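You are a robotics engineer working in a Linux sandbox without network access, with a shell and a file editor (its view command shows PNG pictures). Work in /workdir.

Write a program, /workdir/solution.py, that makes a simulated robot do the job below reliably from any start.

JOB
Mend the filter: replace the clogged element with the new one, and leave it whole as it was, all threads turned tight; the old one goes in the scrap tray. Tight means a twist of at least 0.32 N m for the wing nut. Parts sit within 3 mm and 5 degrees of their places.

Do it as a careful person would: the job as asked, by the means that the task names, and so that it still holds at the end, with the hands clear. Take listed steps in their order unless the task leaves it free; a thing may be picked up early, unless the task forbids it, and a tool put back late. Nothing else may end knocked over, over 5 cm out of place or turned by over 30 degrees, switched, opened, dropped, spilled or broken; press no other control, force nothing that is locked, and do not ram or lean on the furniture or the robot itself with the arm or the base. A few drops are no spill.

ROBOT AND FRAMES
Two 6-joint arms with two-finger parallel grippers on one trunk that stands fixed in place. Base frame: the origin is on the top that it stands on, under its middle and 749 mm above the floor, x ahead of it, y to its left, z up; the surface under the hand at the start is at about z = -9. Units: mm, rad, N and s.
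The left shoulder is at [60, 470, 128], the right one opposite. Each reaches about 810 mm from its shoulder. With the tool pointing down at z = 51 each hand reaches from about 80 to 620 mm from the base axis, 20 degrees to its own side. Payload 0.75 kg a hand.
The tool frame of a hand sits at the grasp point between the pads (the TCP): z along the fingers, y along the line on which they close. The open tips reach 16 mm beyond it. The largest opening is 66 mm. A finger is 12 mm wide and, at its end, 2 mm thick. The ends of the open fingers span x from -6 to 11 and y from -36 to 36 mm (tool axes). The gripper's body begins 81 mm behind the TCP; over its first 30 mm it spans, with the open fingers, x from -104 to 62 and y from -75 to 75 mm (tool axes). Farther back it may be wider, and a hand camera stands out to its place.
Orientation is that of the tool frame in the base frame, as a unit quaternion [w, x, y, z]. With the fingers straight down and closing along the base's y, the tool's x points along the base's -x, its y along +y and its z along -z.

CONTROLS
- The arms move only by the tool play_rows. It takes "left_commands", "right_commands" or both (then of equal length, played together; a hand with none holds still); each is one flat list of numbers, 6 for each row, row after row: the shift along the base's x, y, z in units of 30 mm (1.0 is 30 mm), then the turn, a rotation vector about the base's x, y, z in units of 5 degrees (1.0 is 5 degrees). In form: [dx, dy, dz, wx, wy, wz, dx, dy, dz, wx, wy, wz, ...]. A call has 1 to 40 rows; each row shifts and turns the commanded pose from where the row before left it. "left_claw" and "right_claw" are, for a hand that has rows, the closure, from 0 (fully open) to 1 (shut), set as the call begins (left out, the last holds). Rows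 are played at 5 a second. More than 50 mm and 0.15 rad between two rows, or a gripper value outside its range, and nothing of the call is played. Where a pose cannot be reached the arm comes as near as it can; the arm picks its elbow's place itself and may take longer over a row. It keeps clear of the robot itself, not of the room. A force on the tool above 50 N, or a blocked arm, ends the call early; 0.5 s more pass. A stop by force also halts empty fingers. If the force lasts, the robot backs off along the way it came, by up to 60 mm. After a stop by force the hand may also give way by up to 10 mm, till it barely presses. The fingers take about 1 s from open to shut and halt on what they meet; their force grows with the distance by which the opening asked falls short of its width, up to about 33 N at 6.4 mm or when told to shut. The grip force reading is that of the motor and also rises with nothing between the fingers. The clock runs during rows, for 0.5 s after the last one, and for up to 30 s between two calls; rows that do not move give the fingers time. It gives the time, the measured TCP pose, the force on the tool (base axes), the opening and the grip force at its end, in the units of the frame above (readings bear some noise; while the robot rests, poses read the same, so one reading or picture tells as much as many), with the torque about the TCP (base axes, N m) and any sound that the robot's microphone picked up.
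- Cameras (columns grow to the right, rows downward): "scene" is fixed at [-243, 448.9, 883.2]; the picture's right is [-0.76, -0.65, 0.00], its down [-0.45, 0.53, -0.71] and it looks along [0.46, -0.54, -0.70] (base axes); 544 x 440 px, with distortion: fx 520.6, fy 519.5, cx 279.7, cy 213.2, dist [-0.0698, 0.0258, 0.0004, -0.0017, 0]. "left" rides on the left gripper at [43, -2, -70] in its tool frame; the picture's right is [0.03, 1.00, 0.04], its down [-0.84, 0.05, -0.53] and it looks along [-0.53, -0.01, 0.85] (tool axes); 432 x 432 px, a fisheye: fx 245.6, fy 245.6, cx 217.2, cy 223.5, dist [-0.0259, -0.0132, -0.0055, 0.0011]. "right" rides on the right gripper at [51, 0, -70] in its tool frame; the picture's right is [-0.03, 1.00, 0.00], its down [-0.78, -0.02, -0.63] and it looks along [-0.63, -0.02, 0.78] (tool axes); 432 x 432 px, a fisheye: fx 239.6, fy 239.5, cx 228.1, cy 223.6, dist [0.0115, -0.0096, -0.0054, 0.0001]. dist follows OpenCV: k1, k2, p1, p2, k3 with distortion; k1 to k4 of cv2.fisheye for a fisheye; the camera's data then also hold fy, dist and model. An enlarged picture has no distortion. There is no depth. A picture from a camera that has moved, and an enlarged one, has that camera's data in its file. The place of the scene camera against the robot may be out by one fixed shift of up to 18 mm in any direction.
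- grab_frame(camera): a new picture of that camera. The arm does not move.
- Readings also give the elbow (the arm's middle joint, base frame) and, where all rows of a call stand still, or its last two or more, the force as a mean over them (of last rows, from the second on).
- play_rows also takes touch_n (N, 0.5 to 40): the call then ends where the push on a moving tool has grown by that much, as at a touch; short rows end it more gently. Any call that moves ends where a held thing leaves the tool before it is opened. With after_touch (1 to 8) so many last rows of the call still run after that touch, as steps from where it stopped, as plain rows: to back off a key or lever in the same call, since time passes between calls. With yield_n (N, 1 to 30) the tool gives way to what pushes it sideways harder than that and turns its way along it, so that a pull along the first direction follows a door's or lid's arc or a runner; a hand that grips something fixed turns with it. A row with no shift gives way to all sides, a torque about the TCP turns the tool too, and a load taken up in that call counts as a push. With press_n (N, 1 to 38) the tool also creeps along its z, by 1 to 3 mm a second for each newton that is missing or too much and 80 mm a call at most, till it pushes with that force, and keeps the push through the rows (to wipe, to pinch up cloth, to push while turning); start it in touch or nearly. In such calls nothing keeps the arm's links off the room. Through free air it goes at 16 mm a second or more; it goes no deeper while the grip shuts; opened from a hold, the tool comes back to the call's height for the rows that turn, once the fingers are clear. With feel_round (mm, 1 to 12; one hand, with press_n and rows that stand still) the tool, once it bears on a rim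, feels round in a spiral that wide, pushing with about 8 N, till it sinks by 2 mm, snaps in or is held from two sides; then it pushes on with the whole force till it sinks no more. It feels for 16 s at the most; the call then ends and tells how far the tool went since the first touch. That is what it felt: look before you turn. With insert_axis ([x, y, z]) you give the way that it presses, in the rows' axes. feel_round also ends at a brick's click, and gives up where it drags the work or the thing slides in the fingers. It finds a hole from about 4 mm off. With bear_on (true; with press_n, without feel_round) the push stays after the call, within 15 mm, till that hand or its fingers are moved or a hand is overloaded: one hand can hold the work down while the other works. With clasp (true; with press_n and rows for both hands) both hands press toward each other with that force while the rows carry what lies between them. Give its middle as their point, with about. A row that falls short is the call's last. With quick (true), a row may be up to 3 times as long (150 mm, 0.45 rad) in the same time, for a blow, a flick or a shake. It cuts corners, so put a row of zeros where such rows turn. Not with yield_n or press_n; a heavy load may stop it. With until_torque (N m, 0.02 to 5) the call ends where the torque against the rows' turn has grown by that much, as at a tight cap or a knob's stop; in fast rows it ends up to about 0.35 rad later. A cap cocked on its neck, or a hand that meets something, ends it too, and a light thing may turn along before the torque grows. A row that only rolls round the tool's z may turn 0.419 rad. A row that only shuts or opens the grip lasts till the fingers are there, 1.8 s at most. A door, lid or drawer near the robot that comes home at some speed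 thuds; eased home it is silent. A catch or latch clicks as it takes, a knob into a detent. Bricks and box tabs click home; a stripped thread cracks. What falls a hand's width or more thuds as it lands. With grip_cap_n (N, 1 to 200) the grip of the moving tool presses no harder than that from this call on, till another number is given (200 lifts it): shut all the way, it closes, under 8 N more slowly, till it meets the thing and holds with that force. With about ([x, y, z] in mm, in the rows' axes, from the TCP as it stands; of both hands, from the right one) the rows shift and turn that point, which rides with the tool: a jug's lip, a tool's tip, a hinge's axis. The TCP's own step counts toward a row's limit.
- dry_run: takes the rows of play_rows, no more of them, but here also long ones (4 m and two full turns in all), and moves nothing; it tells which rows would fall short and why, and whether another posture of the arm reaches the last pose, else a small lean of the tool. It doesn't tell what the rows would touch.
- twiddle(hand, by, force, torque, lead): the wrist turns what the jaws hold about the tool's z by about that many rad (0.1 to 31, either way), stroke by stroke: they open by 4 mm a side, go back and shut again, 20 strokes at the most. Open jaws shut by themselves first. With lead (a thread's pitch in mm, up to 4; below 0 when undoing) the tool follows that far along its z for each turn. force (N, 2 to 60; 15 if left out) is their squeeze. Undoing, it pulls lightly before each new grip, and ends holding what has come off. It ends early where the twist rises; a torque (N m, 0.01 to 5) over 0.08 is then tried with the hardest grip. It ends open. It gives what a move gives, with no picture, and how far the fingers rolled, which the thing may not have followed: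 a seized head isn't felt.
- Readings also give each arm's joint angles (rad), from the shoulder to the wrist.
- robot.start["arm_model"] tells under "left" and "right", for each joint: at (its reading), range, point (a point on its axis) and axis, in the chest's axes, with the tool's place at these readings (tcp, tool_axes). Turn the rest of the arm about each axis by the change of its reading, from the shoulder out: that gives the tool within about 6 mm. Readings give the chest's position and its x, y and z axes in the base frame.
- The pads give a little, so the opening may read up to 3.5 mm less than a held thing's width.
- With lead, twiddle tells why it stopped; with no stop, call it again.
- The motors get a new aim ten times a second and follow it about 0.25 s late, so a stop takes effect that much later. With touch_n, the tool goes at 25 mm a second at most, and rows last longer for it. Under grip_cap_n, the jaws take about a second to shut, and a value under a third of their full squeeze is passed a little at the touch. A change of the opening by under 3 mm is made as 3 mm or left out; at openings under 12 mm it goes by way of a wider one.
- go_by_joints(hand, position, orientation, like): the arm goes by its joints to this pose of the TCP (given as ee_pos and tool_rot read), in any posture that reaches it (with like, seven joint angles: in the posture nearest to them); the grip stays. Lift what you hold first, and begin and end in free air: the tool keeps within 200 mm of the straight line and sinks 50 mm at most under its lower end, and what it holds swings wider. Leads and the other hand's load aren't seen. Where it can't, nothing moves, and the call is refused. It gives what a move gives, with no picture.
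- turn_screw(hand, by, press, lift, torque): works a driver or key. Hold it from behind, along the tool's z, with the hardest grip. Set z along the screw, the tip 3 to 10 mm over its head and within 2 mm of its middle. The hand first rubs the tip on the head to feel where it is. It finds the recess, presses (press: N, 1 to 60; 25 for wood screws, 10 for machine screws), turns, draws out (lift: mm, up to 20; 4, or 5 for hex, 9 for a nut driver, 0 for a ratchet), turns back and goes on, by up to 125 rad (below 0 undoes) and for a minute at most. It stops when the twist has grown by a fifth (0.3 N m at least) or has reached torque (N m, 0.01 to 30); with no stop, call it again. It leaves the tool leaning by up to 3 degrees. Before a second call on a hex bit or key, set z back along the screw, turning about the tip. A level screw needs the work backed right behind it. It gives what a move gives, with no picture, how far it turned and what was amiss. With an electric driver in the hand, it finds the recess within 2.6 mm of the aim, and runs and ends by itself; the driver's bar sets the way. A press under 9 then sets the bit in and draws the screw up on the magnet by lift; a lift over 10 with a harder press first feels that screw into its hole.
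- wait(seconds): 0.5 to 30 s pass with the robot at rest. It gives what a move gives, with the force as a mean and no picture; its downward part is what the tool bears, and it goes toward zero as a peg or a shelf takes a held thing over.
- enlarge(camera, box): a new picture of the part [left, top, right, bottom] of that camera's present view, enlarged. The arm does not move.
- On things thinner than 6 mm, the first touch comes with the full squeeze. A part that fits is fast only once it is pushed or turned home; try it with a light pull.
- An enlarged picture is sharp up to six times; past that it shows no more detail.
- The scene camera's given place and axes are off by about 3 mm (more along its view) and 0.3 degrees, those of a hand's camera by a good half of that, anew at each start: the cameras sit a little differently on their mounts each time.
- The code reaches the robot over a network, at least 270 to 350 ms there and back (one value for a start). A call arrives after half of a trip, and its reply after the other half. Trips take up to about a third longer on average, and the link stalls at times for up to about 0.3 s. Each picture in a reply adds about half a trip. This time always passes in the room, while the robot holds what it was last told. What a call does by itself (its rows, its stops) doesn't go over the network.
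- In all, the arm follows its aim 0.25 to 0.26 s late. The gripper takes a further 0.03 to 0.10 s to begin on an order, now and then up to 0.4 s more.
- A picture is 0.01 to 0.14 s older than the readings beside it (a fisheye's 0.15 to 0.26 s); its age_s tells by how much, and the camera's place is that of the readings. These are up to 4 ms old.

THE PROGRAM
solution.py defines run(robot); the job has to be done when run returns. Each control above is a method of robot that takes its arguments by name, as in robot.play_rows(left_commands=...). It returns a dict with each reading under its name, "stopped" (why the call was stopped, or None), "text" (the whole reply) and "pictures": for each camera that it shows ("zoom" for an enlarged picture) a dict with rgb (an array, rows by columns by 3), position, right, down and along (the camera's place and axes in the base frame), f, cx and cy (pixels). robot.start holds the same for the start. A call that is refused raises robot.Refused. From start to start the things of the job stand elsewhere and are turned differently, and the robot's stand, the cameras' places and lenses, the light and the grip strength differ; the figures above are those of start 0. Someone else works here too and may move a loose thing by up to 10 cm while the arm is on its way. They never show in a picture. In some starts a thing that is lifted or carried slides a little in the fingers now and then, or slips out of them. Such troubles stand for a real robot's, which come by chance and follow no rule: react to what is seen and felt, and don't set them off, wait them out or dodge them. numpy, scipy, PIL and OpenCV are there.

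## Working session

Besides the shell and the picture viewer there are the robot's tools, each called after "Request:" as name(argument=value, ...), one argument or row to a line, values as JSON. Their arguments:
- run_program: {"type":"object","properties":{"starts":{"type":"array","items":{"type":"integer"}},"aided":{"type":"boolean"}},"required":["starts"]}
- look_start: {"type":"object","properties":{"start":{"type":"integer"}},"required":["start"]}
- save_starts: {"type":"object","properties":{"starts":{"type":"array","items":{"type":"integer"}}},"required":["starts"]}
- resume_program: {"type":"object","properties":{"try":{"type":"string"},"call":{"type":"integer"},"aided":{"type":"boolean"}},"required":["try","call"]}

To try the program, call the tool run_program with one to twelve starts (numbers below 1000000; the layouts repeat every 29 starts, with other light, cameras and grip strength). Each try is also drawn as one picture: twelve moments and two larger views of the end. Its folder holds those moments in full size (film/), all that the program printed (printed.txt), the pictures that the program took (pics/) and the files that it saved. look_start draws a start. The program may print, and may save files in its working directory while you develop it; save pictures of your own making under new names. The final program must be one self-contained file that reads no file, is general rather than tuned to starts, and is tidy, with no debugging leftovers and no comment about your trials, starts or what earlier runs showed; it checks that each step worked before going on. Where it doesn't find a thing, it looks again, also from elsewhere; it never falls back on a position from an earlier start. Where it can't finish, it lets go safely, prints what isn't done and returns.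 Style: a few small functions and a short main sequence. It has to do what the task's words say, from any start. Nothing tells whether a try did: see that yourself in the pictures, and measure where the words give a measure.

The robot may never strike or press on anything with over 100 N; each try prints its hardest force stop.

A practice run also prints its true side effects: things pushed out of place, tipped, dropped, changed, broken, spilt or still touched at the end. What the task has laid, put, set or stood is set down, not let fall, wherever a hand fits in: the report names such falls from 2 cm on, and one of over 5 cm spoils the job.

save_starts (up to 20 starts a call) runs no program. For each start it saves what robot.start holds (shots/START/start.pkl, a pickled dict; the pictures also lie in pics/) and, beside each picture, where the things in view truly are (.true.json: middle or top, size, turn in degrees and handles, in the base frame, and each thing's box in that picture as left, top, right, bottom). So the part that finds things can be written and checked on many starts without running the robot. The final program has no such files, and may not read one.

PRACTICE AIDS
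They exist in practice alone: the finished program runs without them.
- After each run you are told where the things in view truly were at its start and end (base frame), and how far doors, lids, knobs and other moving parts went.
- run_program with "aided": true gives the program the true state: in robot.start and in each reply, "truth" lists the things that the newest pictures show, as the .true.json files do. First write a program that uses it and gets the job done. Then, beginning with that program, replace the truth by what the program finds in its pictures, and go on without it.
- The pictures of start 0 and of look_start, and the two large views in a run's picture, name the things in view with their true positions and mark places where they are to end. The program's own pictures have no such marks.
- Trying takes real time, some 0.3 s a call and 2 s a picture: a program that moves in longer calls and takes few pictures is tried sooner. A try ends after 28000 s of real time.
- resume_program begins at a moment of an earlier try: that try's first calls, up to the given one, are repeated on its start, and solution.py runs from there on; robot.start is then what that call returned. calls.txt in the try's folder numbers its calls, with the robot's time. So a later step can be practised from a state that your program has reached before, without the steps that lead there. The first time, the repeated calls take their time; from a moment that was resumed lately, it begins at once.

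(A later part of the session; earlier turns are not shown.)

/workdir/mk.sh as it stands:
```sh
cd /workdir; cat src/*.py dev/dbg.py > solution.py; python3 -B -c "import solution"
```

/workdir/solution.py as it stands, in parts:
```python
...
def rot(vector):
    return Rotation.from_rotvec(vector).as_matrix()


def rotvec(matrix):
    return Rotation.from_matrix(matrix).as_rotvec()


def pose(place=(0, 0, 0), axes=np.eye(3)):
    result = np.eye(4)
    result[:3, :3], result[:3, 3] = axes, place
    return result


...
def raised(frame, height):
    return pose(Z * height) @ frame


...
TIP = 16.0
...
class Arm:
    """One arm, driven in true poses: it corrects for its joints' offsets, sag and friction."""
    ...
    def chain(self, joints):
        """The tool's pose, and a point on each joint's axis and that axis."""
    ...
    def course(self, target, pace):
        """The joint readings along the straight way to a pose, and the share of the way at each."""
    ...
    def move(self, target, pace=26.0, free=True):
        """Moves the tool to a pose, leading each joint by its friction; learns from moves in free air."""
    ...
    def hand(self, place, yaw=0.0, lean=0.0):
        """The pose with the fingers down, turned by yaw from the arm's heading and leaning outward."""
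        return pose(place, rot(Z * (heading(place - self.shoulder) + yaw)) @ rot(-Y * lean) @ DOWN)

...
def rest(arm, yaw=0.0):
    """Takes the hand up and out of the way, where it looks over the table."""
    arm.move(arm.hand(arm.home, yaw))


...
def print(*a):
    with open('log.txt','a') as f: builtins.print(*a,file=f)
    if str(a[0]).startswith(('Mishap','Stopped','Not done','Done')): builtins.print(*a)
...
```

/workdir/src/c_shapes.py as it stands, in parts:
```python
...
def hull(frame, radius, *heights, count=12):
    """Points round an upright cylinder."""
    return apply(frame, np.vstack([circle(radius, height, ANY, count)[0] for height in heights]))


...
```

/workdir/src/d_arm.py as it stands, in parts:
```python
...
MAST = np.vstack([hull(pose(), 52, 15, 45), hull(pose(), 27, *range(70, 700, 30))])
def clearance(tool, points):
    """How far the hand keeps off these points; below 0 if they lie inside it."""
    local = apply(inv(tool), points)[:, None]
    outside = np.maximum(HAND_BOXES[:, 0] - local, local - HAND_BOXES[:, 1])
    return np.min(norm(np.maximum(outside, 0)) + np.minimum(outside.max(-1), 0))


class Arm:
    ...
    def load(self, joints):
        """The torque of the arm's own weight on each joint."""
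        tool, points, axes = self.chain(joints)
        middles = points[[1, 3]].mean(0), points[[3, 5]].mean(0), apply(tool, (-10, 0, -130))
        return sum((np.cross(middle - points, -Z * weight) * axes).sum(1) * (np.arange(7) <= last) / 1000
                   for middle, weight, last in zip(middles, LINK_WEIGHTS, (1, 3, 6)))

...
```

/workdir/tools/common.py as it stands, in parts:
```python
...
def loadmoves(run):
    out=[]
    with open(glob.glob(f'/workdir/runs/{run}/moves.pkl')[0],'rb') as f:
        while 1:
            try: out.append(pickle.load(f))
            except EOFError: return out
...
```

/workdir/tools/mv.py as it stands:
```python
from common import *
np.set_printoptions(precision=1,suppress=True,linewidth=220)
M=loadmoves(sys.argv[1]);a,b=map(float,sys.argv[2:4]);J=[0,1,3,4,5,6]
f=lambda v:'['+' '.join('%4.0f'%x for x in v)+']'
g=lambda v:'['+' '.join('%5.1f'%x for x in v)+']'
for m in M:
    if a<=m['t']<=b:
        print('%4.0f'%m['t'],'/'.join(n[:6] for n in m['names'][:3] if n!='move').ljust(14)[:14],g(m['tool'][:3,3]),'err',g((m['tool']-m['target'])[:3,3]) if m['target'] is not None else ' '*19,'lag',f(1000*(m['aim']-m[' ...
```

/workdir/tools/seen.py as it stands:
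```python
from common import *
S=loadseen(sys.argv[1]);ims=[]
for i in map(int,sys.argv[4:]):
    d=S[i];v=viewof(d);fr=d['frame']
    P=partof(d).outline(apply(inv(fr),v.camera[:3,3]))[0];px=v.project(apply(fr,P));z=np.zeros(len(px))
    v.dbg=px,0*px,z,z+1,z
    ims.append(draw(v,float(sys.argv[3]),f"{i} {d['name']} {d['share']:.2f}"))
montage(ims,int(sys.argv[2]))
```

Request:
run_program(
  starts=[24,25,26,27],
  aided=true,
)

```text
start 24: the program ran to its end; ended at 2444 s after 1230 calls; force stops 0; side effects: none; picture: runs/028_start24/film.png
truly, at the start (base frame, mm): new element middle [138.0, -176.0, 22.0], turned 126.0 degrees; sight ring middle [265.0, 16.0, 103.0], turned -88.0 degrees; filter cover middle [265.0, 16.0, 124.0], turned -88.0 degrees; wing nut middle [265.0, 16.0, 144.0], turned -88.0 degrees; clogged element middle [265.0, 16.0, 59.0], turned -88.0 degrees; scrap tray top [390.0, 350.0, -4.0], turned -68.0 degrees; scrap tray middle [390.0, 350.0, 9.0], turned -68.0 degrees; leaflet middle [465.0, -8.0, 116.0], turned -84.0 degrees
truly, at the end (base frame, mm): new element middle [265.0, 18.0, 59.0], turned -12.0 degrees; sight ring middle [264.0, 16.0, 103.0], turned -88.0 degrees; filter cover middle [265.0, 16.0, 124.0], turned 133.0 degrees; wing nut middle [265.0, 16.0, 144.0], turned 177.0 degrees; clogged element middle [384.0, 349.0, 26.0], turned -42.0 degrees; scrap tray top [390.0, 350.0, -4.0], turned -68.0 degrees; scrap tray middle [390.0, 350.0, 9.0], turned -68.0 degrees
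Mishap: the cover is not where it was expected
Done

start 25: the program ran to its end; ended at 2361 s after 1194 calls; force stops 4, the hardest at 79 N; side effects: none; picture: runs/028_start25/film.png
truly, at the start (base frame, mm): new element middle [168.0, -352.0, 26.0], turned -116.0 degrees; sight ring middle [225.0, -166.0, 110.0], turned -97.0 degrees; filter cover middle [225.0, -166.0, 131.0], turned -97.0 degrees; wing nut middle [225.0, -166.0, 152.0], turned -97.0 degrees; clogged element middle [225.0, -166.0, 64.0], turned -97.0 degrees; scrap tray top [145.0, 119.0, -2.0], turned -94.0 degrees; leaflet middle [449.0, -177.0, 138.0], turned -107.0 degrees
truly, at the end (base frame, mm): new element middle [168.0, -352.0, 26.0], turned -117.0 degrees; sight ring middle [297.0, -612.0, 8.0], turned 171.0 degrees; filter cover middle [396.0, -600.0, 2.0], turned -163.0 degrees; wing nut middle [147.0, -270.0, 2.0], turned -143.0 degrees; clogged element middle [225.0, -166.0, 64.0], turned -97.0 degrees; scrap tray top [145.0, 119.0, -2.0], turned -94.0 degrees; scrap tray middle [145.0, 119.0, 11.0], turned -94.0 degrees; leaflet middle [449.0, -177.0, 138.0], turned -107.0 degrees
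Mishap: the fingers did not get round the cover
Mishap: the fingers did not get round the new element
Mishap: stopped in row 9 (right hand): the held thing left the tool; the commanded pose is now the measured one
Mishap: the wing nut is not where it was expected
Mishap: the fingers did not get round the wing nut
Mishap: stopped in row 3 (right hand): the held thing left the tool; the commanded pose is now the measured one
Mishap: stopped in row 3 (right hand): the force on the tool passed its limit at 73 N (the readings are from after the stop); the commanded pose is now the measured one
Mishap: stopped in row 3 (right hand): the force on the tool passed its limit at 79 N (the readings are from after the stop); the commanded pose is now the measured one
Mishap: stopped in row 3 (right hand): the force on the tool passed its limit at 61 N (the readings are from after the stop); the commanded pose is now the measured one
Stopped: stopped in row 3 (right hand): the force on the tool passed its limit at 60 N (the readings are from after the stop); the commanded pose is now the measured one
Not done: x; put the old element in the tray; fit the new element; refit the sight ring; refit the cover; screw the wing nut on tight

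start 26: the program ran to its end; ended at 2482 s after 1090 calls; force stops 0; side effects: us filter nut was dropped, not set down; picture: runs/028_start26/film.png
truly, at the start (base frame, mm): new element middle [223.0, -323.0, 24.0], turned -64.0 degrees; sight ring middle [175.0, -5.0, 101.0], turned -83.0 degrees; filter cover middle [175.0, -5.0, 120.0], turned -83.0 degrees; wing nut middle [175.0, -5.0, 140.0], turned -83.0 degrees; clogged element middle [175.0, -5.0, 60.0], turned -83.0 degrees; scrap tray top [189.0, 279.0, 0.0], turned -47.0 degrees; leaflet middle [416.0, -91.0, 137.0], turned -69.0 degrees; scrap tray middle [189.0, 279.0, 14.0], turned -47.0 degrees
truly, at the end (base frame, mm): new element middle [223.0, -323.0, 24.0], turned -64.0 degrees; sight ring middle [324.0, -454.0, 9.0], turned -155.0 degrees; filter cover middle [60.0, -186.0, 3.0], turned -69.0 degrees; wing nut middle [181.0, -202.0, 11.0], turned -90.0 degrees; clogged element middle [175.0, -5.0, 60.0], turned -83.0 degrees; scrap tray top [189.0, 279.0, 0.0], turned -47.0 degrees; scrap tray middle [189.0, 279.0, 14.0], turned -47.0 degrees; leaflet middle [416.0, -91.0, 137.0], turned -69.0 degrees; diesel filter box middle [462.0, 543.0, 31.0], turned -60.0 degrees
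Mishap: the wing nut was not found
Mishap: the wing nut was not found
Mishap: the wing nut was not found
Mishap: the wing nut was not found
Mishap: the wing nut was not found
Mishap: the wing nut was not found
Mishap: the wing nut was not found
Stopped: the wing nut could not be handled
Not done: x; x; x; x; put the old element in the tray; fit the new element; refit the sight ring; refit the cover; screw the wing nut on tight

start 27: the program ran to its end; ended at 3431 s after 1561 calls; force stops 0; side effects: us filter nut was dropped, not set down; picture: runs/028_start27/film.png
truly, at the start (base frame, mm): new element middle [270.0, -130.0, 29.0], turned 159.0 degrees; sight ring middle [278.0, 27.0, 108.0], turned -87.0 degrees; filter cover middle [278.0, 27.0, 129.0], turned -87.0 degrees; wing nut middle [278.0, 27.0, 150.0], turned -2.0 degrees; clogged element middle [278.0, 27.0, 66.0], turned -87.0 degrees; scrap tray top [317.0, 260.0, 3.0], turned -71.0 degrees; scrap tray middle [317.0, 260.0, 16.0], turned -71.0 degrees; leaflet middle [558.0, 182.0, 124.0], turned -96.0 degrees
truly, at the end (base frame, mm): new element middle [386.0, -287.0, 29.0], turned -8.0 degrees; sight ring middle [373.0, 550.0, 13.0], turned -10.0 degrees; filter cover middle [69.0, 106.0, 7.0], turned 110.0 degrees; wing nut middle [114.0, 233.0, 7.0], turned 63.0 degrees; clogged element middle [278.0, 27.0, 66.0], turned -87.0 degrees; scrap tray top [317.0, 260.0, 3.0], turned -71.0 degrees; scrap tray middle [317.0, 260.0, 16.0], turned -71.0 degrees; leaflet middle [558.0, 182.0, 124.0], turned -96.0 degrees
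Mishap: the wing nut is not where it was expected
Mishap: the wing nut was not found
Mishap: the wing nut was not found
Mishap: the wing nut was not found
Mishap: the wing nut was not found
Mishap: the wing nut was not found
Mishap: the wing nut was not found
Mishap: the wing nut was not found
Stopped: the wing nut could not be handled
Not done: x; put the old element in the tray; fit the new element; refit the sight ring; refit the cover; screw the wing nut on tight
```

```bash
cd /workdir && for s in 24 25 26 27; do echo == $s; grep -n -E "TRUTH|Mishap" runs/028_start$s/log.txt | cut -c1-150 | uniq -f1 | head -20; done; n=$(grep -n "TRUTH upset wing nut" runs/028_start25/log.txt | tail -1 | cut -d: -f1); tail -n +$n runs/028_start25/log.txt | grep -v "ways\|stops so far: ., the hardest at .. N$" | awk '!($1 ~ /^see/ && $4<0.45 && $NF+0>250)' | cut -c1-140 | tail -52
```

```text
== 24
57:TRUTH upset wing nut []
62:TRUTH after wing nut []
91:TRUTH upset cover []
96:TRUTH after cover []
111:TRUTH upset new element [('new element', [286.0, -359.0, 21.0], 90), ('test oil bottle', [675.0, -530.0, 40.0], 90)]
136:TRUTH after new element []
142:TRUTH upset wing nut []
147:TRUTH after wing nut []
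188:Mishap: the cover is not where it was expected
== 25
57:TRUTH upset wing nut []
66:TRUTH after wing nut []
95:TRUTH upset cover [('filter cover', [129.0, -723.0, 2.0], 180)]
158:Mishap: the fingers did not get round the cover
186:TRUTH after cover []
192:Mishap: the fingers did not get round the new element
202:TRUTH after new element []
207:TRUTH upset wing nut [('wing nut', [250.0, -516.0, 2.0], 103)]
228:Mishap: stopped in row 9 (right hand): the held thing left the tool; the commanded pose is now the measured one
240:Mishap: the wing nut is not where it was expected
260:Mishap: the fingers did not get round the wing nut
283:Mishap: stopped in row 3 (right hand): the held thing left the tool; the commanded pose is now the measured one
286:Mishap: stopped in row 3 (right hand): the force on the tool passed its limit at 73 N (the readings are from after the stop); the commanded pose i
295:Mishap: stopped in row 3 (right hand): the force on the tool passed its limit at 79 N (the readings are from after the stop); the commanded pose i
304:Mishap: stopped in row 3 (right hand): the force on the tool passed its limit at 61 N (the readings are from after the stop); the commanded pose i
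== 26
64:TRUTH upset wing nut [('wing nut', [181.0, -202.0, 11.0], 50)]
185:Mishap: the wing nut was not found
== 27
70:Mishap: the wing nut is not where it was expected
82:TRUTH after wing nut []
111:TRUTH upset cover []
116:TRUTH after cover []
131:TRUTH upset new element [('new element', [218.0, -271.0, 29.0], 90)]
154:TRUTH after new element []
159:TRUTH upset wing nut [('wing nut', [114.0, 233.0, 7.0], 103)]
282:Mishap: the wing nut was not found
    see107 wing nut~ 0.63 d [-0.6 -1.5 -0.2] seat [-156.   -21.7 -145.2] tilt [-0.7 -0.3] hand [ 4.4  1.5 89.5]
    see108 wing nut~ 0.47 d [ 0.2 -0.1 -0.2] seat [-155.8  -21.8 -145.4] tilt [-0.3 -0.2] hand [ 3.6  0.6 43.8]
Mishap: the wing nut is not where it was expected
    see109 wing nut 0.10 d [-1.2  0.8 -4. ] seat [-1.2  0.8 -4. ] tilt [0.2 0.3] hand [ 0.2  1.  81.3]
    see110 wing nut~ 0.23 d [-14.2  10.1   0.3] seat [ -20.   -57.6 -143.3] tilt [-0. -0.] hand [-33.6 134.8 335. ]
    see111 wing nut~ 0.74 d [-4.3 12.4 -0.3] seat [-155.1  -20.3 -143.9] tilt [ 0.2 -0.6] hand [ 61.3 238.1 336.2]
    see112 wing nut~ 0.74 d [ 0.5  1.2 -2. ] seat [-154.6  -19.1 -145.9] tilt [-0.3 -0.5] hand [ 64.2 318.8 338.6]
plan wing nut right lean 0.00 cost 0.00 [  70.7 -182.6   -7.3] [  70.7 -182.6   -7.3]
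room 110.0
    see113 wing nut~ 0.62 d [-0.7 -1.3 -1.5] seat [-155.9  -21.6 -145.4] tilt [-0.6 -0.3] hand [ 4.6  3.7 91.5]
    see114 wing nut~ 0.50 d [-0.  -0.1  0. ] seat [-155.9  -21.7 -145.4] tilt [-0.4 -0.2] hand [ 4.5  1.  45.2]
    lower 17.8/4/0 12.1/3/0 9.2/3/0 6.3/4/1 3.8/4/1 0.9/3/1
  shut t2065 [-0.3 -0.4 -0.2] q7 -0.79 lag -0.000 Fz 0.8 T -0.04 w 45.8
    see115 wing nut~ 0.51 d [ 0.  -0.9  1.7] seat [-137.1  -34.9  -71.5] tilt [-0.2 -0.2] hand [ 4.   0.1 16.7]
    lower 20.2/3/0 13.7/4/0 9.1/3/0 6.1/3/0 3.2/4/0 -0.1/4/0 0.1/16/0
    see116 wing nut~ 0.53 d [ 0.1  0.  -2.1] seat [-136.6  -30.2 -145.6] tilt [-0.1  0.1] hand [ 4.2 -1.2 50. ]
    see117 wing nut~ 0.80 d [-0.7 -0.6  1. ] seat [-137.3  -30.9 -144.6] tilt [-0.1 -0.5] hand [-41.2   0.7  73.7]
    see118 wing nut~ 0.79 d [-0.1 -0.1  1.1] seat [-137.4  -30.9 -143.5] tilt [ 0.  -0.5] hand [-13.6  -0.2  37.3]
    lower 20.7/2/0 19.9/3/1 20.1/3/3 19.8/3/5 19.6/3/8
Mishap: the fingers did not get round the wing nut
    see119 wing nut 0.11 d [-1.  -1.3  2.5] seat [-1.  -1.3  2.5] tilt [-0.   0.4] hand [ 1.2  0.7 66.1]
    see121 wing nut~ 0.70 d [-15.6  -5.8  -2.2] seat [-136.4  -28.6 -145.8] tilt [-0.2 -0.4] hand [ 48.1 222.5 336. ]
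    see122 wing nut~ 0.80 d [-0.8  1.9 -2.1] seat [-137.2  -26.7 -148. ] tilt [-0.1 -0.4] hand [ 45.7 304.8 340.6]
plan wing nut right lean 0.00 cost 0.00 [  89.4 -190.8   -9.1] [  89.4 -190.8   -9.1]
room 112.36102527122117
    see123 wing nut~ 0.56 d [-0.3 -1.6  0.7] seat [-136.7  -30.2 -145.1] tilt [-0.6 -0.2] hand [ 5.5  2.2 89.1]
    see124 wing nut~ 0.51 d [-0.   0.2 -0.2] seat [-136.7  -30.  -145.3] tilt [-0.4 -0.2] hand [ 4.   0.3 44.6]
    lower 18.4/3/0 12.3/3/0 9.0/4/0 5.3/3/0 2.6/4/0 0.4/4/0
  shut t2220 [0.6 0.1 0. ] q7 -0.83 lag 0.003 Fz 1.1 T 0.02 w 45.8
    see125 wing nut~ 0.53 d [ 1.  -0.7  1.6] seat [-110.1  -32.   -73.2] tilt [-0.1  0.1] hand [ 4.3  0.1 17.2]
    lower 15.3/4/0 10.6/4/0 7.3/3/0 4.2/3/1 1.5/3/0 -0.2/3/0 -0.2/10/1
    see126 wing nut~ 0.56 d [ 0.2  0.8 -1.5] seat [-110.6  -30.5 -145.2] tilt [-0.3 -0. ] hand [ 2.8 -0.5 52. ]
    see127 wing nut~ 0.81 d [-0.9 -1.  -0.5] seat [-111.4  -31.5 -145.7] tilt [-0.2 -0.5] hand [-42.4   1.7  76.3]
    see128 wing nut~ 0.75 d [ 0.5 -0.2  1.7] seat [-110.9  -31.6 -144. ] tilt [-0.  -0.4] hand [-12.5   0.9  38.2]
    lower 1.7/3/1 1.7/7/1 1.7/9/2 1.7/7/2 1.7/9/3 1.7/8/4 1.7/11/4
  shut t2320 [-0.  -2.   1.8] q7 -0.43 lag 0.020 Fz 3.3 T -0.02 w 45.5
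TEXT 2321.5 right stopped in row 3 (right hand): the held thing left the tool; the commanded pose is now the measured one
REFUSED
Mishap: stopped in row 3 (right hand): the held thing left the tool; the commanded pose is now the measured one
TEXT 2331.8 right stops so far: 1, the hardest at 73 N stopped in row 3 (right hand): the force on the tool passed its limit at 73 N (the re
REFUSED
Mishap: stopped in row 3 (right hand): the force on the tool passed its limit at 73 N (the readings are from after the stop); the commanded 
TEXT 2341.3 right stops so far: 2, the hardest at 79 N stopped in row 3 (right hand): the force on the tool passed its limit at 79 N (the re
REFUSED
Mishap: stopped in row 3 (right hand): the force on the tool passed its limit at 79 N (the readings are from after the stop); the commanded 
TEXT 2350.8 right stops so far: 3, the hardest at 79 N stopped in row 3 (right hand): the force on the tool passed its limit at 61 N (the re
REFUSED
Mishap: stopped in row 3 (right hand): the force on the tool passed its limit at 61 N (the readings are from after the stop); the commanded 
TEXT 2360.3 right stops so far: 4, the hardest at 79 N stopped in row 3 (right hand): the force on the tool passed its limit at 60 N (the re
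REFUSED
Stopped: stopped in row 3 (right hand): the force on the tool passed its limit at 60 N (the readings are from after the stop); the commanded
Not done: x; put the old element in the tray; fit the new element; refit the sight ring; refit the cover; screw the wing nut on tight
```

```bash
cd /workdir/tools && python3 -B mv.py 028_start25 2316 2342; tail -14 ../runs/028_start25/calls.txt | cut -c1-200; ls ../runs/028_start25/film; grep -h -m1 "73 N stopped" ../runs/028_start25/log.txt; grep -c REFUSED ../runs/028*/log.txt;  sed -n 140,160p ../runs/028_start25/log.txt | cut -c1-150; sed -n 187,193p ../runs/028_start25/log.txt | cut -c1-150;  sed -n 214,229p ../runs/028_start25/log.txt | cut -c1-150
```

```text
2316 settle/pick    [108.2 -184.9   7.4] err [  0.3  -1.7   1.7] lag [  -1   27  -24    3  -15   20] b [  -1   12  -12    1  -11   12] F [   0   -4    2] 65.8
2318 settle/pick    [108.2 -184.9   7.4] err [  0.3  -1.7   1.7] lag [  -1   27  -24    3  -16   20] b [  -1   12  -12    1  -12   12] F [   0   -5    2] 65.8
2320 claw/seize/pic [107.9 -185.2   7.5] err                     lag [  -1   27  -24    2  -18   20] b [  -1   12  -12    2  -12   12] F [  -0   -6    3] 45.5
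2322 travel/tip_up  [108.3 -184.6  16.1] err [  0.4   0.6 -178.7] lag [   0   19    5    0    0    0] b [  -1   12  -12    2  -12   12] F [   1   -5    2] 0.0
2323 rise/let_go    [108.4 -184.6  16.1] err [  0.1   0.0  -0.0] lag [  -1   12  -12    2  -12   12] b [  -1   12  -12    2  -12   12] F [   2   -4    1] 0.0
2325 claw/let_go/fr [108.3 -184.3  15.9] err                     lag [  -2   13  -14    4   -8   12] b [  -1   12  -12    2  -12   12] F [  -0   -1    0] 66.1
2326 free_h/persis  [108.3 -184.3  15.9] err [  0.0   0.0 -176.2] lag [  -1 -273 -275  -16  492 -168] b [  -1   12  -12    2  -12   12] F [   1   -2    1] 66.1
2328 rise/let_go    [252.5 360.6 330.9] err [  0.0  -0.0   0.0] lag [  -1    8   -8    0    1   -0] b [  -1    8   -8    0    1   -0] F [  -1    0   -1] 66.1
2329 claw/let_go/fr [252.5 360.6 330.9] err                     lag [  -1    8   -8    0    1   -0] b [  -1    8   -8    0    1   -0] F [  -1    0   -1] 66.1
2330 free_h/persis  [252.5 360.6 330.9] err [  0.0   0.0   0.0] lag [  -1    8   -8    0    1   -0] b [  -1    8   -8    0    1   -0] F [  -2    1   -1] 66.1
2332 travel/reloca  [107.5 -182.7   7.6] err [ -0.7   1.6 -184.6] lag [   0   19    4    0    0    0] b [  -1   12  -12    2  -12   12] F [  -1    4    3] 66.1
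2333 rise/let_go    [107.5 -182.7   7.6] err [  0.0   0.0   0.0] lag [  -1   12  -12    2  -12   12] b [  -1   12  -12    2  -12   12] F [  -0    2    3] 66.1
2335 claw/let_go/fr [107.5 -182.7   7.6] err                     lag [  -1   12  -12    2  -12   12] b [  -1   12  -12    2  -12   12] F [  -0    2    3] 66.1
2336 free_h/persis  [107.5 -182.7   7.6] err [  0.0  -0.0 -184.6] lag [  -1 -294 -276  -16  509 -177] b [  -1   12  -12    2  -12   12] F [   0    3    0] 66.1
2337 rise/let_go    [252.5 360.6 330.9] err [  0.0   0.0   0.0] lag [  -1    8   -8    0    1   -0] b [  -1    8   -8    0    1   -0] F [  -2    0   -2] 66.1
2339 claw/let_go/fr [252.5 360.6 330.9] err                     lag [  -1    8   -8    0    1   -0] b [  -1    8   -8    0    1   -0] F [  -1   -0   -1] 66.1
2340 free_h/persis  [252.5 360.6 330.9] err [  0.0   0.0   0.0] lag [  -1    8   -8    0    1   -0] b [  -1    8   -8    0    1   -0] F [  -2    2   -3] 66.1
2341 travel/reloca  [107.2 -182.4   7.6] err [ -0.3   0.3 -184.6] lag [   0   19    4    0    0    0] b [  -1   12  -12    2  -12   12] F [  -1    1    3] 66.1
1176 2342.7 s play_rows
1177 2344.1 s play_rows
1178 2345.2 s play_rows
1179 2346.6 s play_rows
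1180 2348.1 s play_rows
1181 2349.5 s play_rows
1182 2350.8 s play_rows
1183 2352.2 s play_rows
1184 2353.6 s play_rows
1185 2354.7 s play_rows
1186 2356.1 s play_rows
1187 2357.6 s play_rows
1188 2359.0 s play_rows
1189 2360.3 s play_rows
00_0s.png
01_80s.png
02_145s.png
03_294s.png
04_576s.png
05_845s.png
06_959s.png
07_1303s.png
08_1650s.png
09_1919s.png
10_2098s.png
11_2361s.png
TEXT 2331.8 right stops so far: 1, the hardest at 73 N stopped in row 3 (right hand): the force on the tool passed its limit at 73 N (the readings are from after the stop); the commanded pose is now the measured one
../runs/028_start24/log.txt:0
../runs/028_start25/log.txt:5
../runs/028_start26/log.txt:0
../runs/028_start27/log.txt:0
    see63 cover~~ 0.93 d [-0.1 -0.2 -0.2] seat [ 172.  -436.4 -130. ] tilt [-0.  -0.6] hand [ 4.6  0.3 47.1]
    see64 cover~~ 0.94 d [ 0.9  1.  -1.1] seat [ 172.9 -435.4 -131.1] tilt [-0.1 -0.5] hand [-46.4   1.6  77.5]
    see65 cover~~ 0.95 d [-0.5 -0.1  0.6] seat [ 172.3 -435.6 -130.5] tilt [-0.2 -0.4] hand [-9.9 -0.2 35.6]
    lower 11.3/2/0 6.9/2/0 5.4/2/0 3.4/4/0 0.9/3/1
  shut t1150 [0.1 0.2 0. ] q7 -0.53 lag 0.005 Fz 4.3 T -0.05 w 60.9
    lower 45.0/2/0 39.3/2/0 35.0/4/0 34.9/12/1
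plan cover right lean 0.00 cost 0.00 [ 396.3 -598.1   -7. ] [ 396.3 -598.1   -7. ]
room 110.0
    see66 cover~ 1.00 d [8.5 0.2 0.6] seat [ 179.  -435.6 -129.4] tilt [-0.1 -0. ] hand [ -3.1  -2.4 115.6]
    see67 cover~ 1.00 d [-0.   0.2  0.3] seat [ 179.  -435.4 -129.1] tilt [-0.2 -0.1] hand [ 3.7  1.7 87. ]
    lower 18.8/2/0 13.1/4/1 9.7/3/1 6.6/2/1 4.5/3/1 1.3/2/1 -0.9/3/1
  shut t1251 [ 0.3 -0.2 -0.1] q7 -0.84 lag 0.001 Fz -0.4 T -0.01 w 60.9
    see68 cover~ 1.00 d [-0.2 -0.2  0.1] seat [-123.7  -30.5  -59.7] tilt [-0.4  0.5] hand [ 3.7  0.2 42.9]
    lower 14.3/3/0 10.2/3/0 6.8/4/1 4.5/3/1 1.5/3/1 -0.3/6/0 -0.3/10/1
    see69 cover~ 1.00 d [ 0.3 -0.3 -0.1] seat [-123.9  -29.  -130.2] tilt [0.1 0. ] hand [ 2.4  0.1 93.6]
    see70 cover~ 0.81 d [ 2.3 -0.7 -0.3] seat [-121.6  -29.7 -130.5] tilt [-0.6  0.8] hand [-58.6   1.   90.5]
    see71 cover~ 0.87 d [ 0.2  0.2 -0.1] seat [-121.4  -29.5 -130.6] tilt [-0.6  0.7] hand [-40.6   0.3  71.1]
    lower 36.2/4/0 28.5/3/0 21.5/3/0 17.3/17/0 18.1/31/1
Mishap: the fingers did not get round the cover
    see72 cover 0.19 d [ 1.9 -2.6  1.3] seat [ 1.9 -2.6  1.3] tilt [-0.2  0.1] hand [ 1.9 -4.  89.2]
    see73 cover~ 0.99 d [ 10.2 -12.2  -2.3] seat [-120.6  -24.9 -132.2] tilt [-0.3  0.4] hand [ 35.4 216.5 337.9]
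plan new element right lean 0.24 cost 1.20 [ 171.2 -349.1   -7.1] [ 171.2 -349.1   -7.1]
room 115.0
    see85 new element 0.99 d [-1.2 -0.2  0.9] seat [ -55.8 -187.   -38.3] tilt [ 0.1 -0. ] hand [ 28.8   1.  117.3]
    see86 new element 0.96 d [-0.2 -0.3  0.3] seat [ -56.  -187.3  -37.9] tilt [ 0.1 -0.1] hand [19.4  1.4 84.6]
    lower 32.0/2/0 32.4/4/2 31.3/4/4 31.6/4/6
Mishap: the fingers did not get round the new element
    see87 new element 0.33 d [-0.7 -0.6 12.3] seat [-0.7 -0.6 12.3] tilt [-1.6 -2.2] hand [  0.1  -2.  165.3]
plan wing nut right lean 0.00 cost 0.24 [ 257.2 -518.7   -8.2] [ 257.2 -518.7   -8.2]
room 112.36102527122117
    see97 wing nut~ 0.69 d [ 0.4 -1.1  0.2] seat [  31.9 -357.5 -144.7] tilt [-0.5 -0.4] hand [ 1.2 -0.9 88.4]
    see98 wing nut~ 0.60 d [-0.1 -0.3  0.8] seat [  31.8 -357.8 -143.9] tilt [-0.7 -0.6] hand [ 3.1 -0.5 44. ]
    lower 18.3/4/0 12.0/4/0 9.5/3/0 5.7/4/1 3.4/3/0 0.2/2/0
  shut t1793 [-1.   1.1  0.4] q7 0.73 lag -0.007 Fz 3.9 T 0.08 w 45.8
    see99 wing nut~ 0.49 d [ 0.8 -0.1  1.1] seat [-144.1  -30.   -70. ] tilt [ 0.3 -0.1] hand [ 2.6 -0.2 18. ]
    lower 17.5/4/1 11.0/4/1 6.9/3/1 4.2/2/1 2.2/3/1 0.1/4/1 0.1/11/1
    see100 wing nut~ 0.56 d [-0.4  0.8 -2.6] seat [-145.4  -27.8 -146. ] tilt [0.1 0.4] hand [ 1.7 -0.6 54.6]
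    see101 wing nut~ 0.80 d [-0.3 -0.5  0.7] seat [-145.7  -28.3 -145.3] tilt [ 0.7 -0.2] hand [-41.6   2.6  74. ]
    see102 wing nut~ 0.78 d [-0.2 -0.3  1.3] seat [-145.9  -28.6 -143.9] tilt [ 0.5 -0. ] hand [-13.3   0.7  39.7]
    lower 12.8/4/0 8.4/2/0 6.1/3/0 3.9/2/0 1.5/3/1 1.3/8/1 1.3/10/1
  shut t1893 [-1.8 -1.3  1.1] q7 -0.44 lag 0.009 Fz 17.5 T 0.0 w 45.8
TEXT 1896.2 right stopped in row 9 (right hand): the held thing left the tool; the commanded pose is now the measured one
Mishap: stopped in row 9 (right hand): the held thing left the tool; the commanded pose is now the measured one
    see103 wing nut 0.14 d [-3.6 -0.7  2.8] seat [-3.6 -0.7  2.8] tilt [-0.  -0.2] hand [ 2.   3.7 68.9]
```

View /workdir/runs/028_start25/film.png

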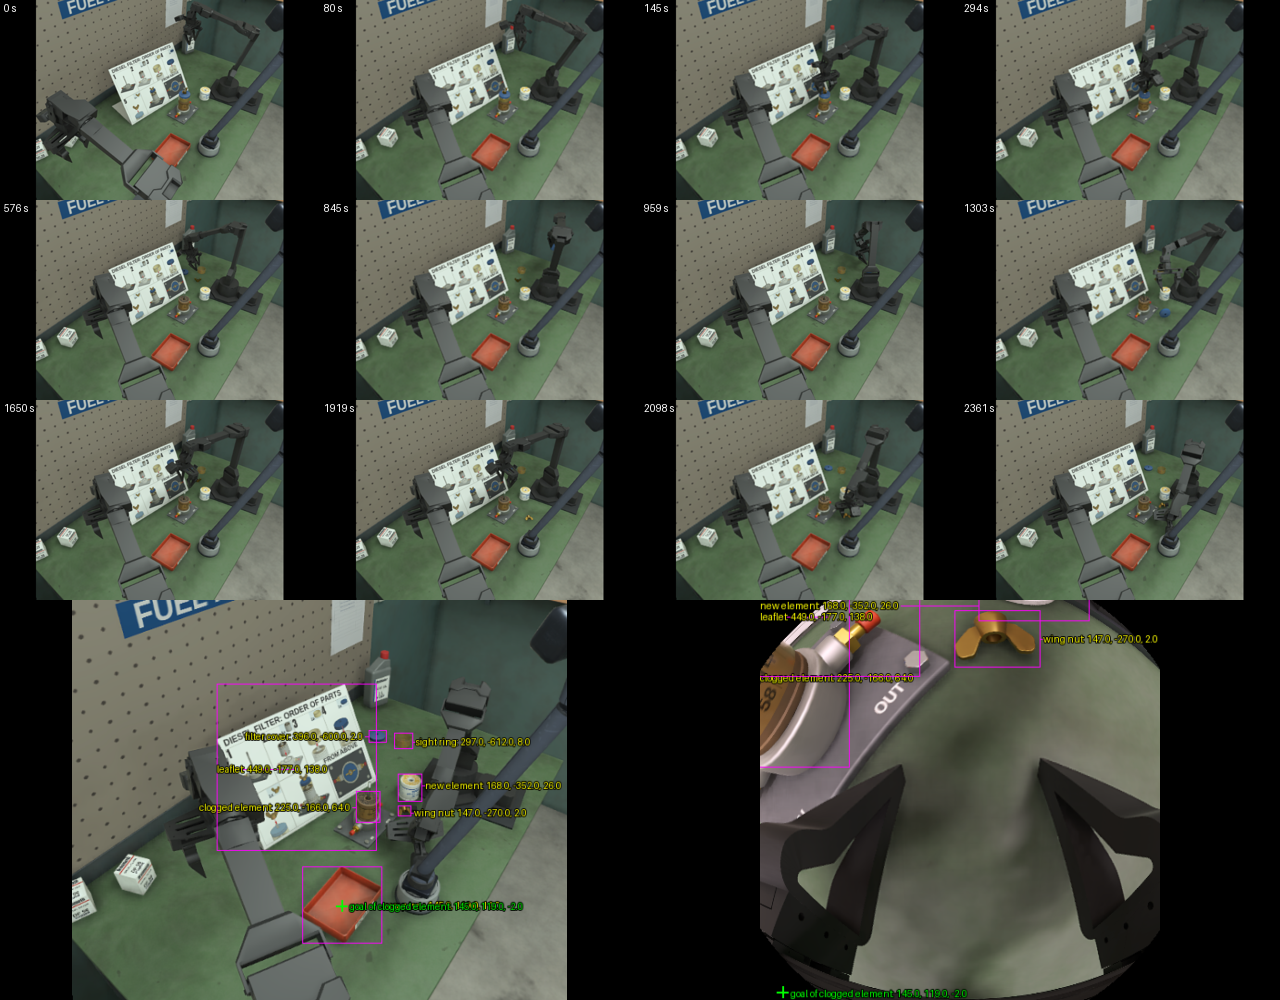

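```bash
cd /workdir; sed -n 180,190p runs/028_start24/log.txt | cut -c1-140; cat > dev/e11.py <<'E'
def run(robot):
    arm=Arm(robot,'right');rest(arm);seen=set()
    def ask(t):
        a=arm.chain(arm.aim)[0];hi=raised(t,max(0,200-t[2,3]));rows=[]
        P=[a]+[arm.chain(q)[0] for q in arm.course(hi,250)[0][1:]]+[t]
        for a,b in zip(P,P[1:]): rows+=list(np.r_[(b-a)[:3,3]/30,np.degrees(rotvec(b[:3,:3]@a[:3,:3].T))/5])
        r=robot.dry_run(right_commands=rows);import re
        k=re.sub(r'[-\d.]+','#',r['text'])[:70]
        if k not in seen and len(seen)<8: seen.add(k);print(r.keys(),r['text'])
        return r['text']
    out=[]
    for r in (110,130,150,170,190,210):
      for yaw,lean in ((0,0),(0,-.3),(0,-.6),(1.5,0),(1.5,.4),(2.4,0),(2.4,.4),(2.4,.7)):
        t=arm.hand(arm.shoulder*[1,1,0]+rot(Z*.8)@X*r+Z*25,yaw,lean)@pose(-TIP*Z)
        try: out.append(('base',r,yaw,lean,t,ask(t)))
        except Trouble: pass
    for x in (70,85,100,115,130,150,170):
      for yaw in (0,.8,1.57,-1.57):
        for z in (20,150):
          t=arm.hand(np.array([x,0,z]),yaw)
          out.append(('mast',x,yaw,z,t,ask(t)))
    pickle.dump(out,open('dry.pkl','wb'))
    t=arm.hand(arm.shoulder*[1,1,0]+rot(Z*.8)@X*130+Z*300);arm.move(t);arm.move(raised(t,-190),8)
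    print(arm.reply['text'],arm.reply.keys())
E
sh mk.sh; cat dev/e11.py >> solution.py
```

```text
    see78 cover 0.99 d [ 0.4 -0.5 -0.7] seat [-206.1  129.1 -127.2] tilt [-0.1 -0.2] hand [ 5.3  1.8 38.7]
    lower 12.4/4/0 8.3/4/0 5.5/2/0 4.0/3/0 1.3/1/0 -0.6/2/0
  shut t1844 [0.  0.  0.4] q7 -0.03 lag -0.003 Fz 0.1 T -0.02 w 59.1
    see79 cover 0.87 d [-0.   0.2 -0.1] seat [-1.4 -0.2 49.7] tilt [ 0.2 -0.3] hand [ 3.7  0.  18.6]
    lower 6.3/1/2 3.5/3/1 2.1/3/1 0.6/4/2 0.4/7/2 0.4/6/3 0.2/10/4
  slip t1882 [ 0.7 -1.9  0.2] q7 -0.03 lag -0.004 Fz 9.9 T 0.07 w 59.1
    see80 cover 0.71 d [-0.   0.1 -0.1] seat [ 0.7 -2.2 -0. ] tilt [0.1 0.5] hand [ 3.8  0.  18.8]
    see81 cover 0.15 d [ 6.6  3.8 -0.2] seat [ 7.   0.9 -0.2] tilt [0.  0.1] hand [ 8.4  8.5 46.9]
Mishap: the cover is not where it was expected
    see82 cover 0.74 d [ 0.2 -0.8 -0. ] seat [ 0.2 -0.8 -0. ] tilt [-0.3  0.7] hand [-0.5 -1.5 90.3]
plan wing nut left lean 0.00 cost 0.00 [ 93.8 302.1  -2.9] [261.1  19.  146.8]
```

Request:
run_program(
  starts=[24],
  aided=true,
)

```text
start 24: the program ran to its end; ended at 55 s after 108 calls; force stops 0; side effects: none; picture: runs/029_start24/film.png
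truly, at the start (base frame, mm): new element middle [138.0, -176.0, 22.0], turned 126.0 degrees; sight ring middle [265.0, 16.0, 103.0], turned -88.0 degrees; filter cover middle [265.0, 16.0, 124.0], turned -88.0 degrees; wing nut middle [265.0, 16.0, 144.0], turned -88.0 degrees; clogged element middle [265.0, 16.0, 59.0], turned -88.0 degrees; scrap tray top [390.0, 350.0, -4.0], turned -68.0 degrees; scrap tray middle [390.0, 350.0, 9.0], turned -68.0 degrees; leaflet middle [465.0, -8.0, 116.0], turned -84.0 degrees
truly, at the end (base frame, mm): new element middle [138.0, -176.0, 22.0], turned 126.0 degrees; sight ring middle [265.0, 16.0, 103.0], turned -88.0 degrees; filter cover middle [265.0, 16.0, 124.0], turned -88.0 degrees; wing nut middle [265.0, 16.0, 144.0], turned -88.0 degrees; clogged element middle [265.0, 16.0, 59.0], turned -88.0 degrees; scrap tray top [390.0, 350.0, -4.0], turned -68.0 degrees; scrap tray middle [390.0, 350.0, 9.0], turned -68.0 degrees; leaflet middle [465.0, -8.0, 116.0], turned -84.0 degrees
```

```bash
cd /workdir && cat runs/029_start24/log.txt | cut -c1-700
```

```text
dict_keys(['stopped', 'text', 'right hand would fall short', 'truth', 'pictures']) right hand would fall short: row 3 (row 3: the arm would meet the robot's body; short by 62.0 mm and 0.0 rad; no clear posture reaches the last pose from here)
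dict_keys(['stopped', 'text', 'every row is in reach', 'truth', 'pictures']) every row is in reach
time: 54.5
left_ee_pos: [276.7, 222.6, 332.8]
left_tool_rot: [-0.005, 0.001, 1.0, 0.007]
left_contact_force: [-1.3, 2.1, -3.0]
left_mean force: [-1.48, 1.84, -2.8]
left_ft_torque: [-0.06, -0.09, 0.01]
left_width: 66.1
left_gripper_force: 0.0
left_joint angles: [0.853, -0.028, 0.0, 1.248, 0.0, 1.941, 0.85]
left_elbow: [93.1, 431.9, 430.2]
right_ee_pos: [151.5, -376.8, 108.0]
right_tool_rot: [-0.004, -0.389, 0.921, -0.003]
right_contact_force: [-0.2, 0.2, 3.6]
right_mean force: [0.2, 0.7, 3.64]
right_ft_torque: [-0.04, 0.1, -0.07]
right_width: 66.1
right_gripper_force: 0.1
right_joint angles: [0.796, -0.731, 0.0, 2.583, -0.002, 1.299, -0.003]
right_elbow: [-49.1, -580.9, 391.0]
right joints allow a turn about the tool's z of: [2.967, -2.967]
chest position: [-0.0, -0.1, 128.0]
chest axes: [[1.0, 0.0, 0.0], [0.0, 1.0, 0.0], [0.0, 0.0, 1.0]] dict_keys(['stopped', 'text', 'time', 'left_ee_pos', 'left_tool_rot', 'left_contact_force', 'left_mean force', 'left_ft_torque', 'left_width', 'left_gripper_force', 'left_joint angles', 'left_elbow', 'right_ee_pos', 'right_tool_rot', 'right_contact_force', 'right_mean force', 'right_ft_torque', 'right_width', 'right_gripper_force', 'right_joint angles', 'right_elbow', "right joints allow a turn about the tool's z of", 'chest position', 'chest axes', 'truth', 'pictures'])
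```

```bash
cd /workdir/tools && python3 -B - <<'E'
from common import *
import re
O=pickle.load(open('../runs/029_start24/dry.pkl','rb'));sh=np.array([60,-470,0])
def short(t):
    m=re.findall(r'short by ([\d.]+)',t);return ('%3.0f'%float(m[-1])+('' if 'body' in t else '?')) if m else '  .'
B=np.vstack([hull(pose(sh),1,*range(0,150,10))])
for kind in('base','mast'):
    L=[o for o in O if o[0]==kind];keys=list(dict.fromkeys((o[2],o[3]) for o in L));print(keys)
    for r in dict.fromkeys(o[1] for o in L):
        print(r,*[(short(o[5])+'(%3.0f)'%clearance(o[4],B if kind=='base' else MAST)) for o in L if o[1]==r],sep='   ')
print(set(re.sub(r'[-\d.]+','#',o[5])[:110] for o in O))
M=loadmoves('028_start25')
for m in M:
    if m['names'][1]=='lower' and m['names'][2]=='pick' and m['target'] is not None and (m['tool']-m['target'])[2,3]>8: print(m['t'],m['tool'][:3,3],m['q'],'base %.0f mast %.0f'%(clearance(m['tool'],B),clearance(m['tool'],MAST)),m['F'])
print(clearance(M[-1]['tool'],MAST))
E
python3 -B seen.py 028_start24 4 .9 80 81 82 79
```

```text
[(0, 0), (0, -0.3), (0, -0.6), (1.5, 0), (1.5, 0.4), (2.4, 0), (2.4, 0.4), (2.4, 0.7)]
110    62( 39)    61( 63)    62( 91)    64( 34)    72( 34)    60( -2)    64( 27)    66( 64)
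130     5( 59)     .( 83)     .(111)    59( 54)    63( 54)    60( 12)    63( 42)    66( 82)
150     .( 79)     .(103)     .(131)    59( 74)    63( 74)    41( 26)     .( 60)     .(100)
170     .( 99)     .(123)     .(151)    21( 94)    29( 94)     .( 44)     .( 79)     .(117)
190     .(119)     .(143)     .(171)     .(113)     .(113)     .( 63)     .( 98)     .(136)
210     .(139)     .(163)     .(191)     .(133)     .(133)     .( 83)     .(118)     .(154)
[(0, 20), (0, 150), (0.8, 20), (0.8, 150), (1.57, 20), (1.57, 150), (-1.57, 20), (-1.57, 150)]
70    81(-30)     .(-30)    51(-51)     .(-51)   150(-59)    20(-59)    33(-25)     .(-25)
85    45(-16)     .(-16)    25(-39)     .(-39)   107(-45)     .(-45)     .(-11)     .(-11)
100    18( -3)     .( -1)     .(-26)     .(-26)    63(-30)     .(-30)     .(  4)     .(  4)
115     .( 10)     .( 13)     .(-12)     .(-12)    19(-16)     .(-16)     .( 18)     .( 18)
130     .( 24)     .( 28)     .(  2)     .(  2)     .( -1)     .( -1)     .( 31)     .( 33)
150     .( 44)     .( 46)     .( 22)     .( 22)     .( 17)     .( 17)     .( 41)     .( 51)
170     .( 64)     .( 64)     .( 43)     .( 43)     .( 35)     .( 35)     .( 56)     .( 69)
{"right hand would fall short: row # (row #: the arm would meet the robot's body; short by # mm and # rad; no cl", 'every row is in reach'}
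1628.6 [ 171.71 -348.07   78.56] [ 0.55 -0.53 -0.    2.6   0.24  1.12 -2.07] base 89 mast 260 [2.0, -0.7, 3.8]
1630.7 [ 172.13 -348.4    78.89] [ 0.54 -0.54  0.    2.61  0.25  1.12 -2.08] base 88 mast 261 [0.8, 1.5, 3.7]
2125.4 [  80.43 -182.72   26.29] [ 1.72  0.37 -0.    1.94 -0.33  1.45 -0.43] base 232 mast -35 [-0.3, 0.5, 2.8]
2127.4 [  80.43 -182.41   25.99] [ 1.71  0.37 -0.    1.94 -0.33  1.45 -0.43] base 233 mast -36 [-0.8, 2.4, 3.1]
2129.7 [  80.43 -182.82   25.79] [ 1.72  0.37 -0.    1.94 -0.33  1.45 -0.43] base 232 mast -36 [0.2, 1.9, 3.3]
-20.791989553349822
```

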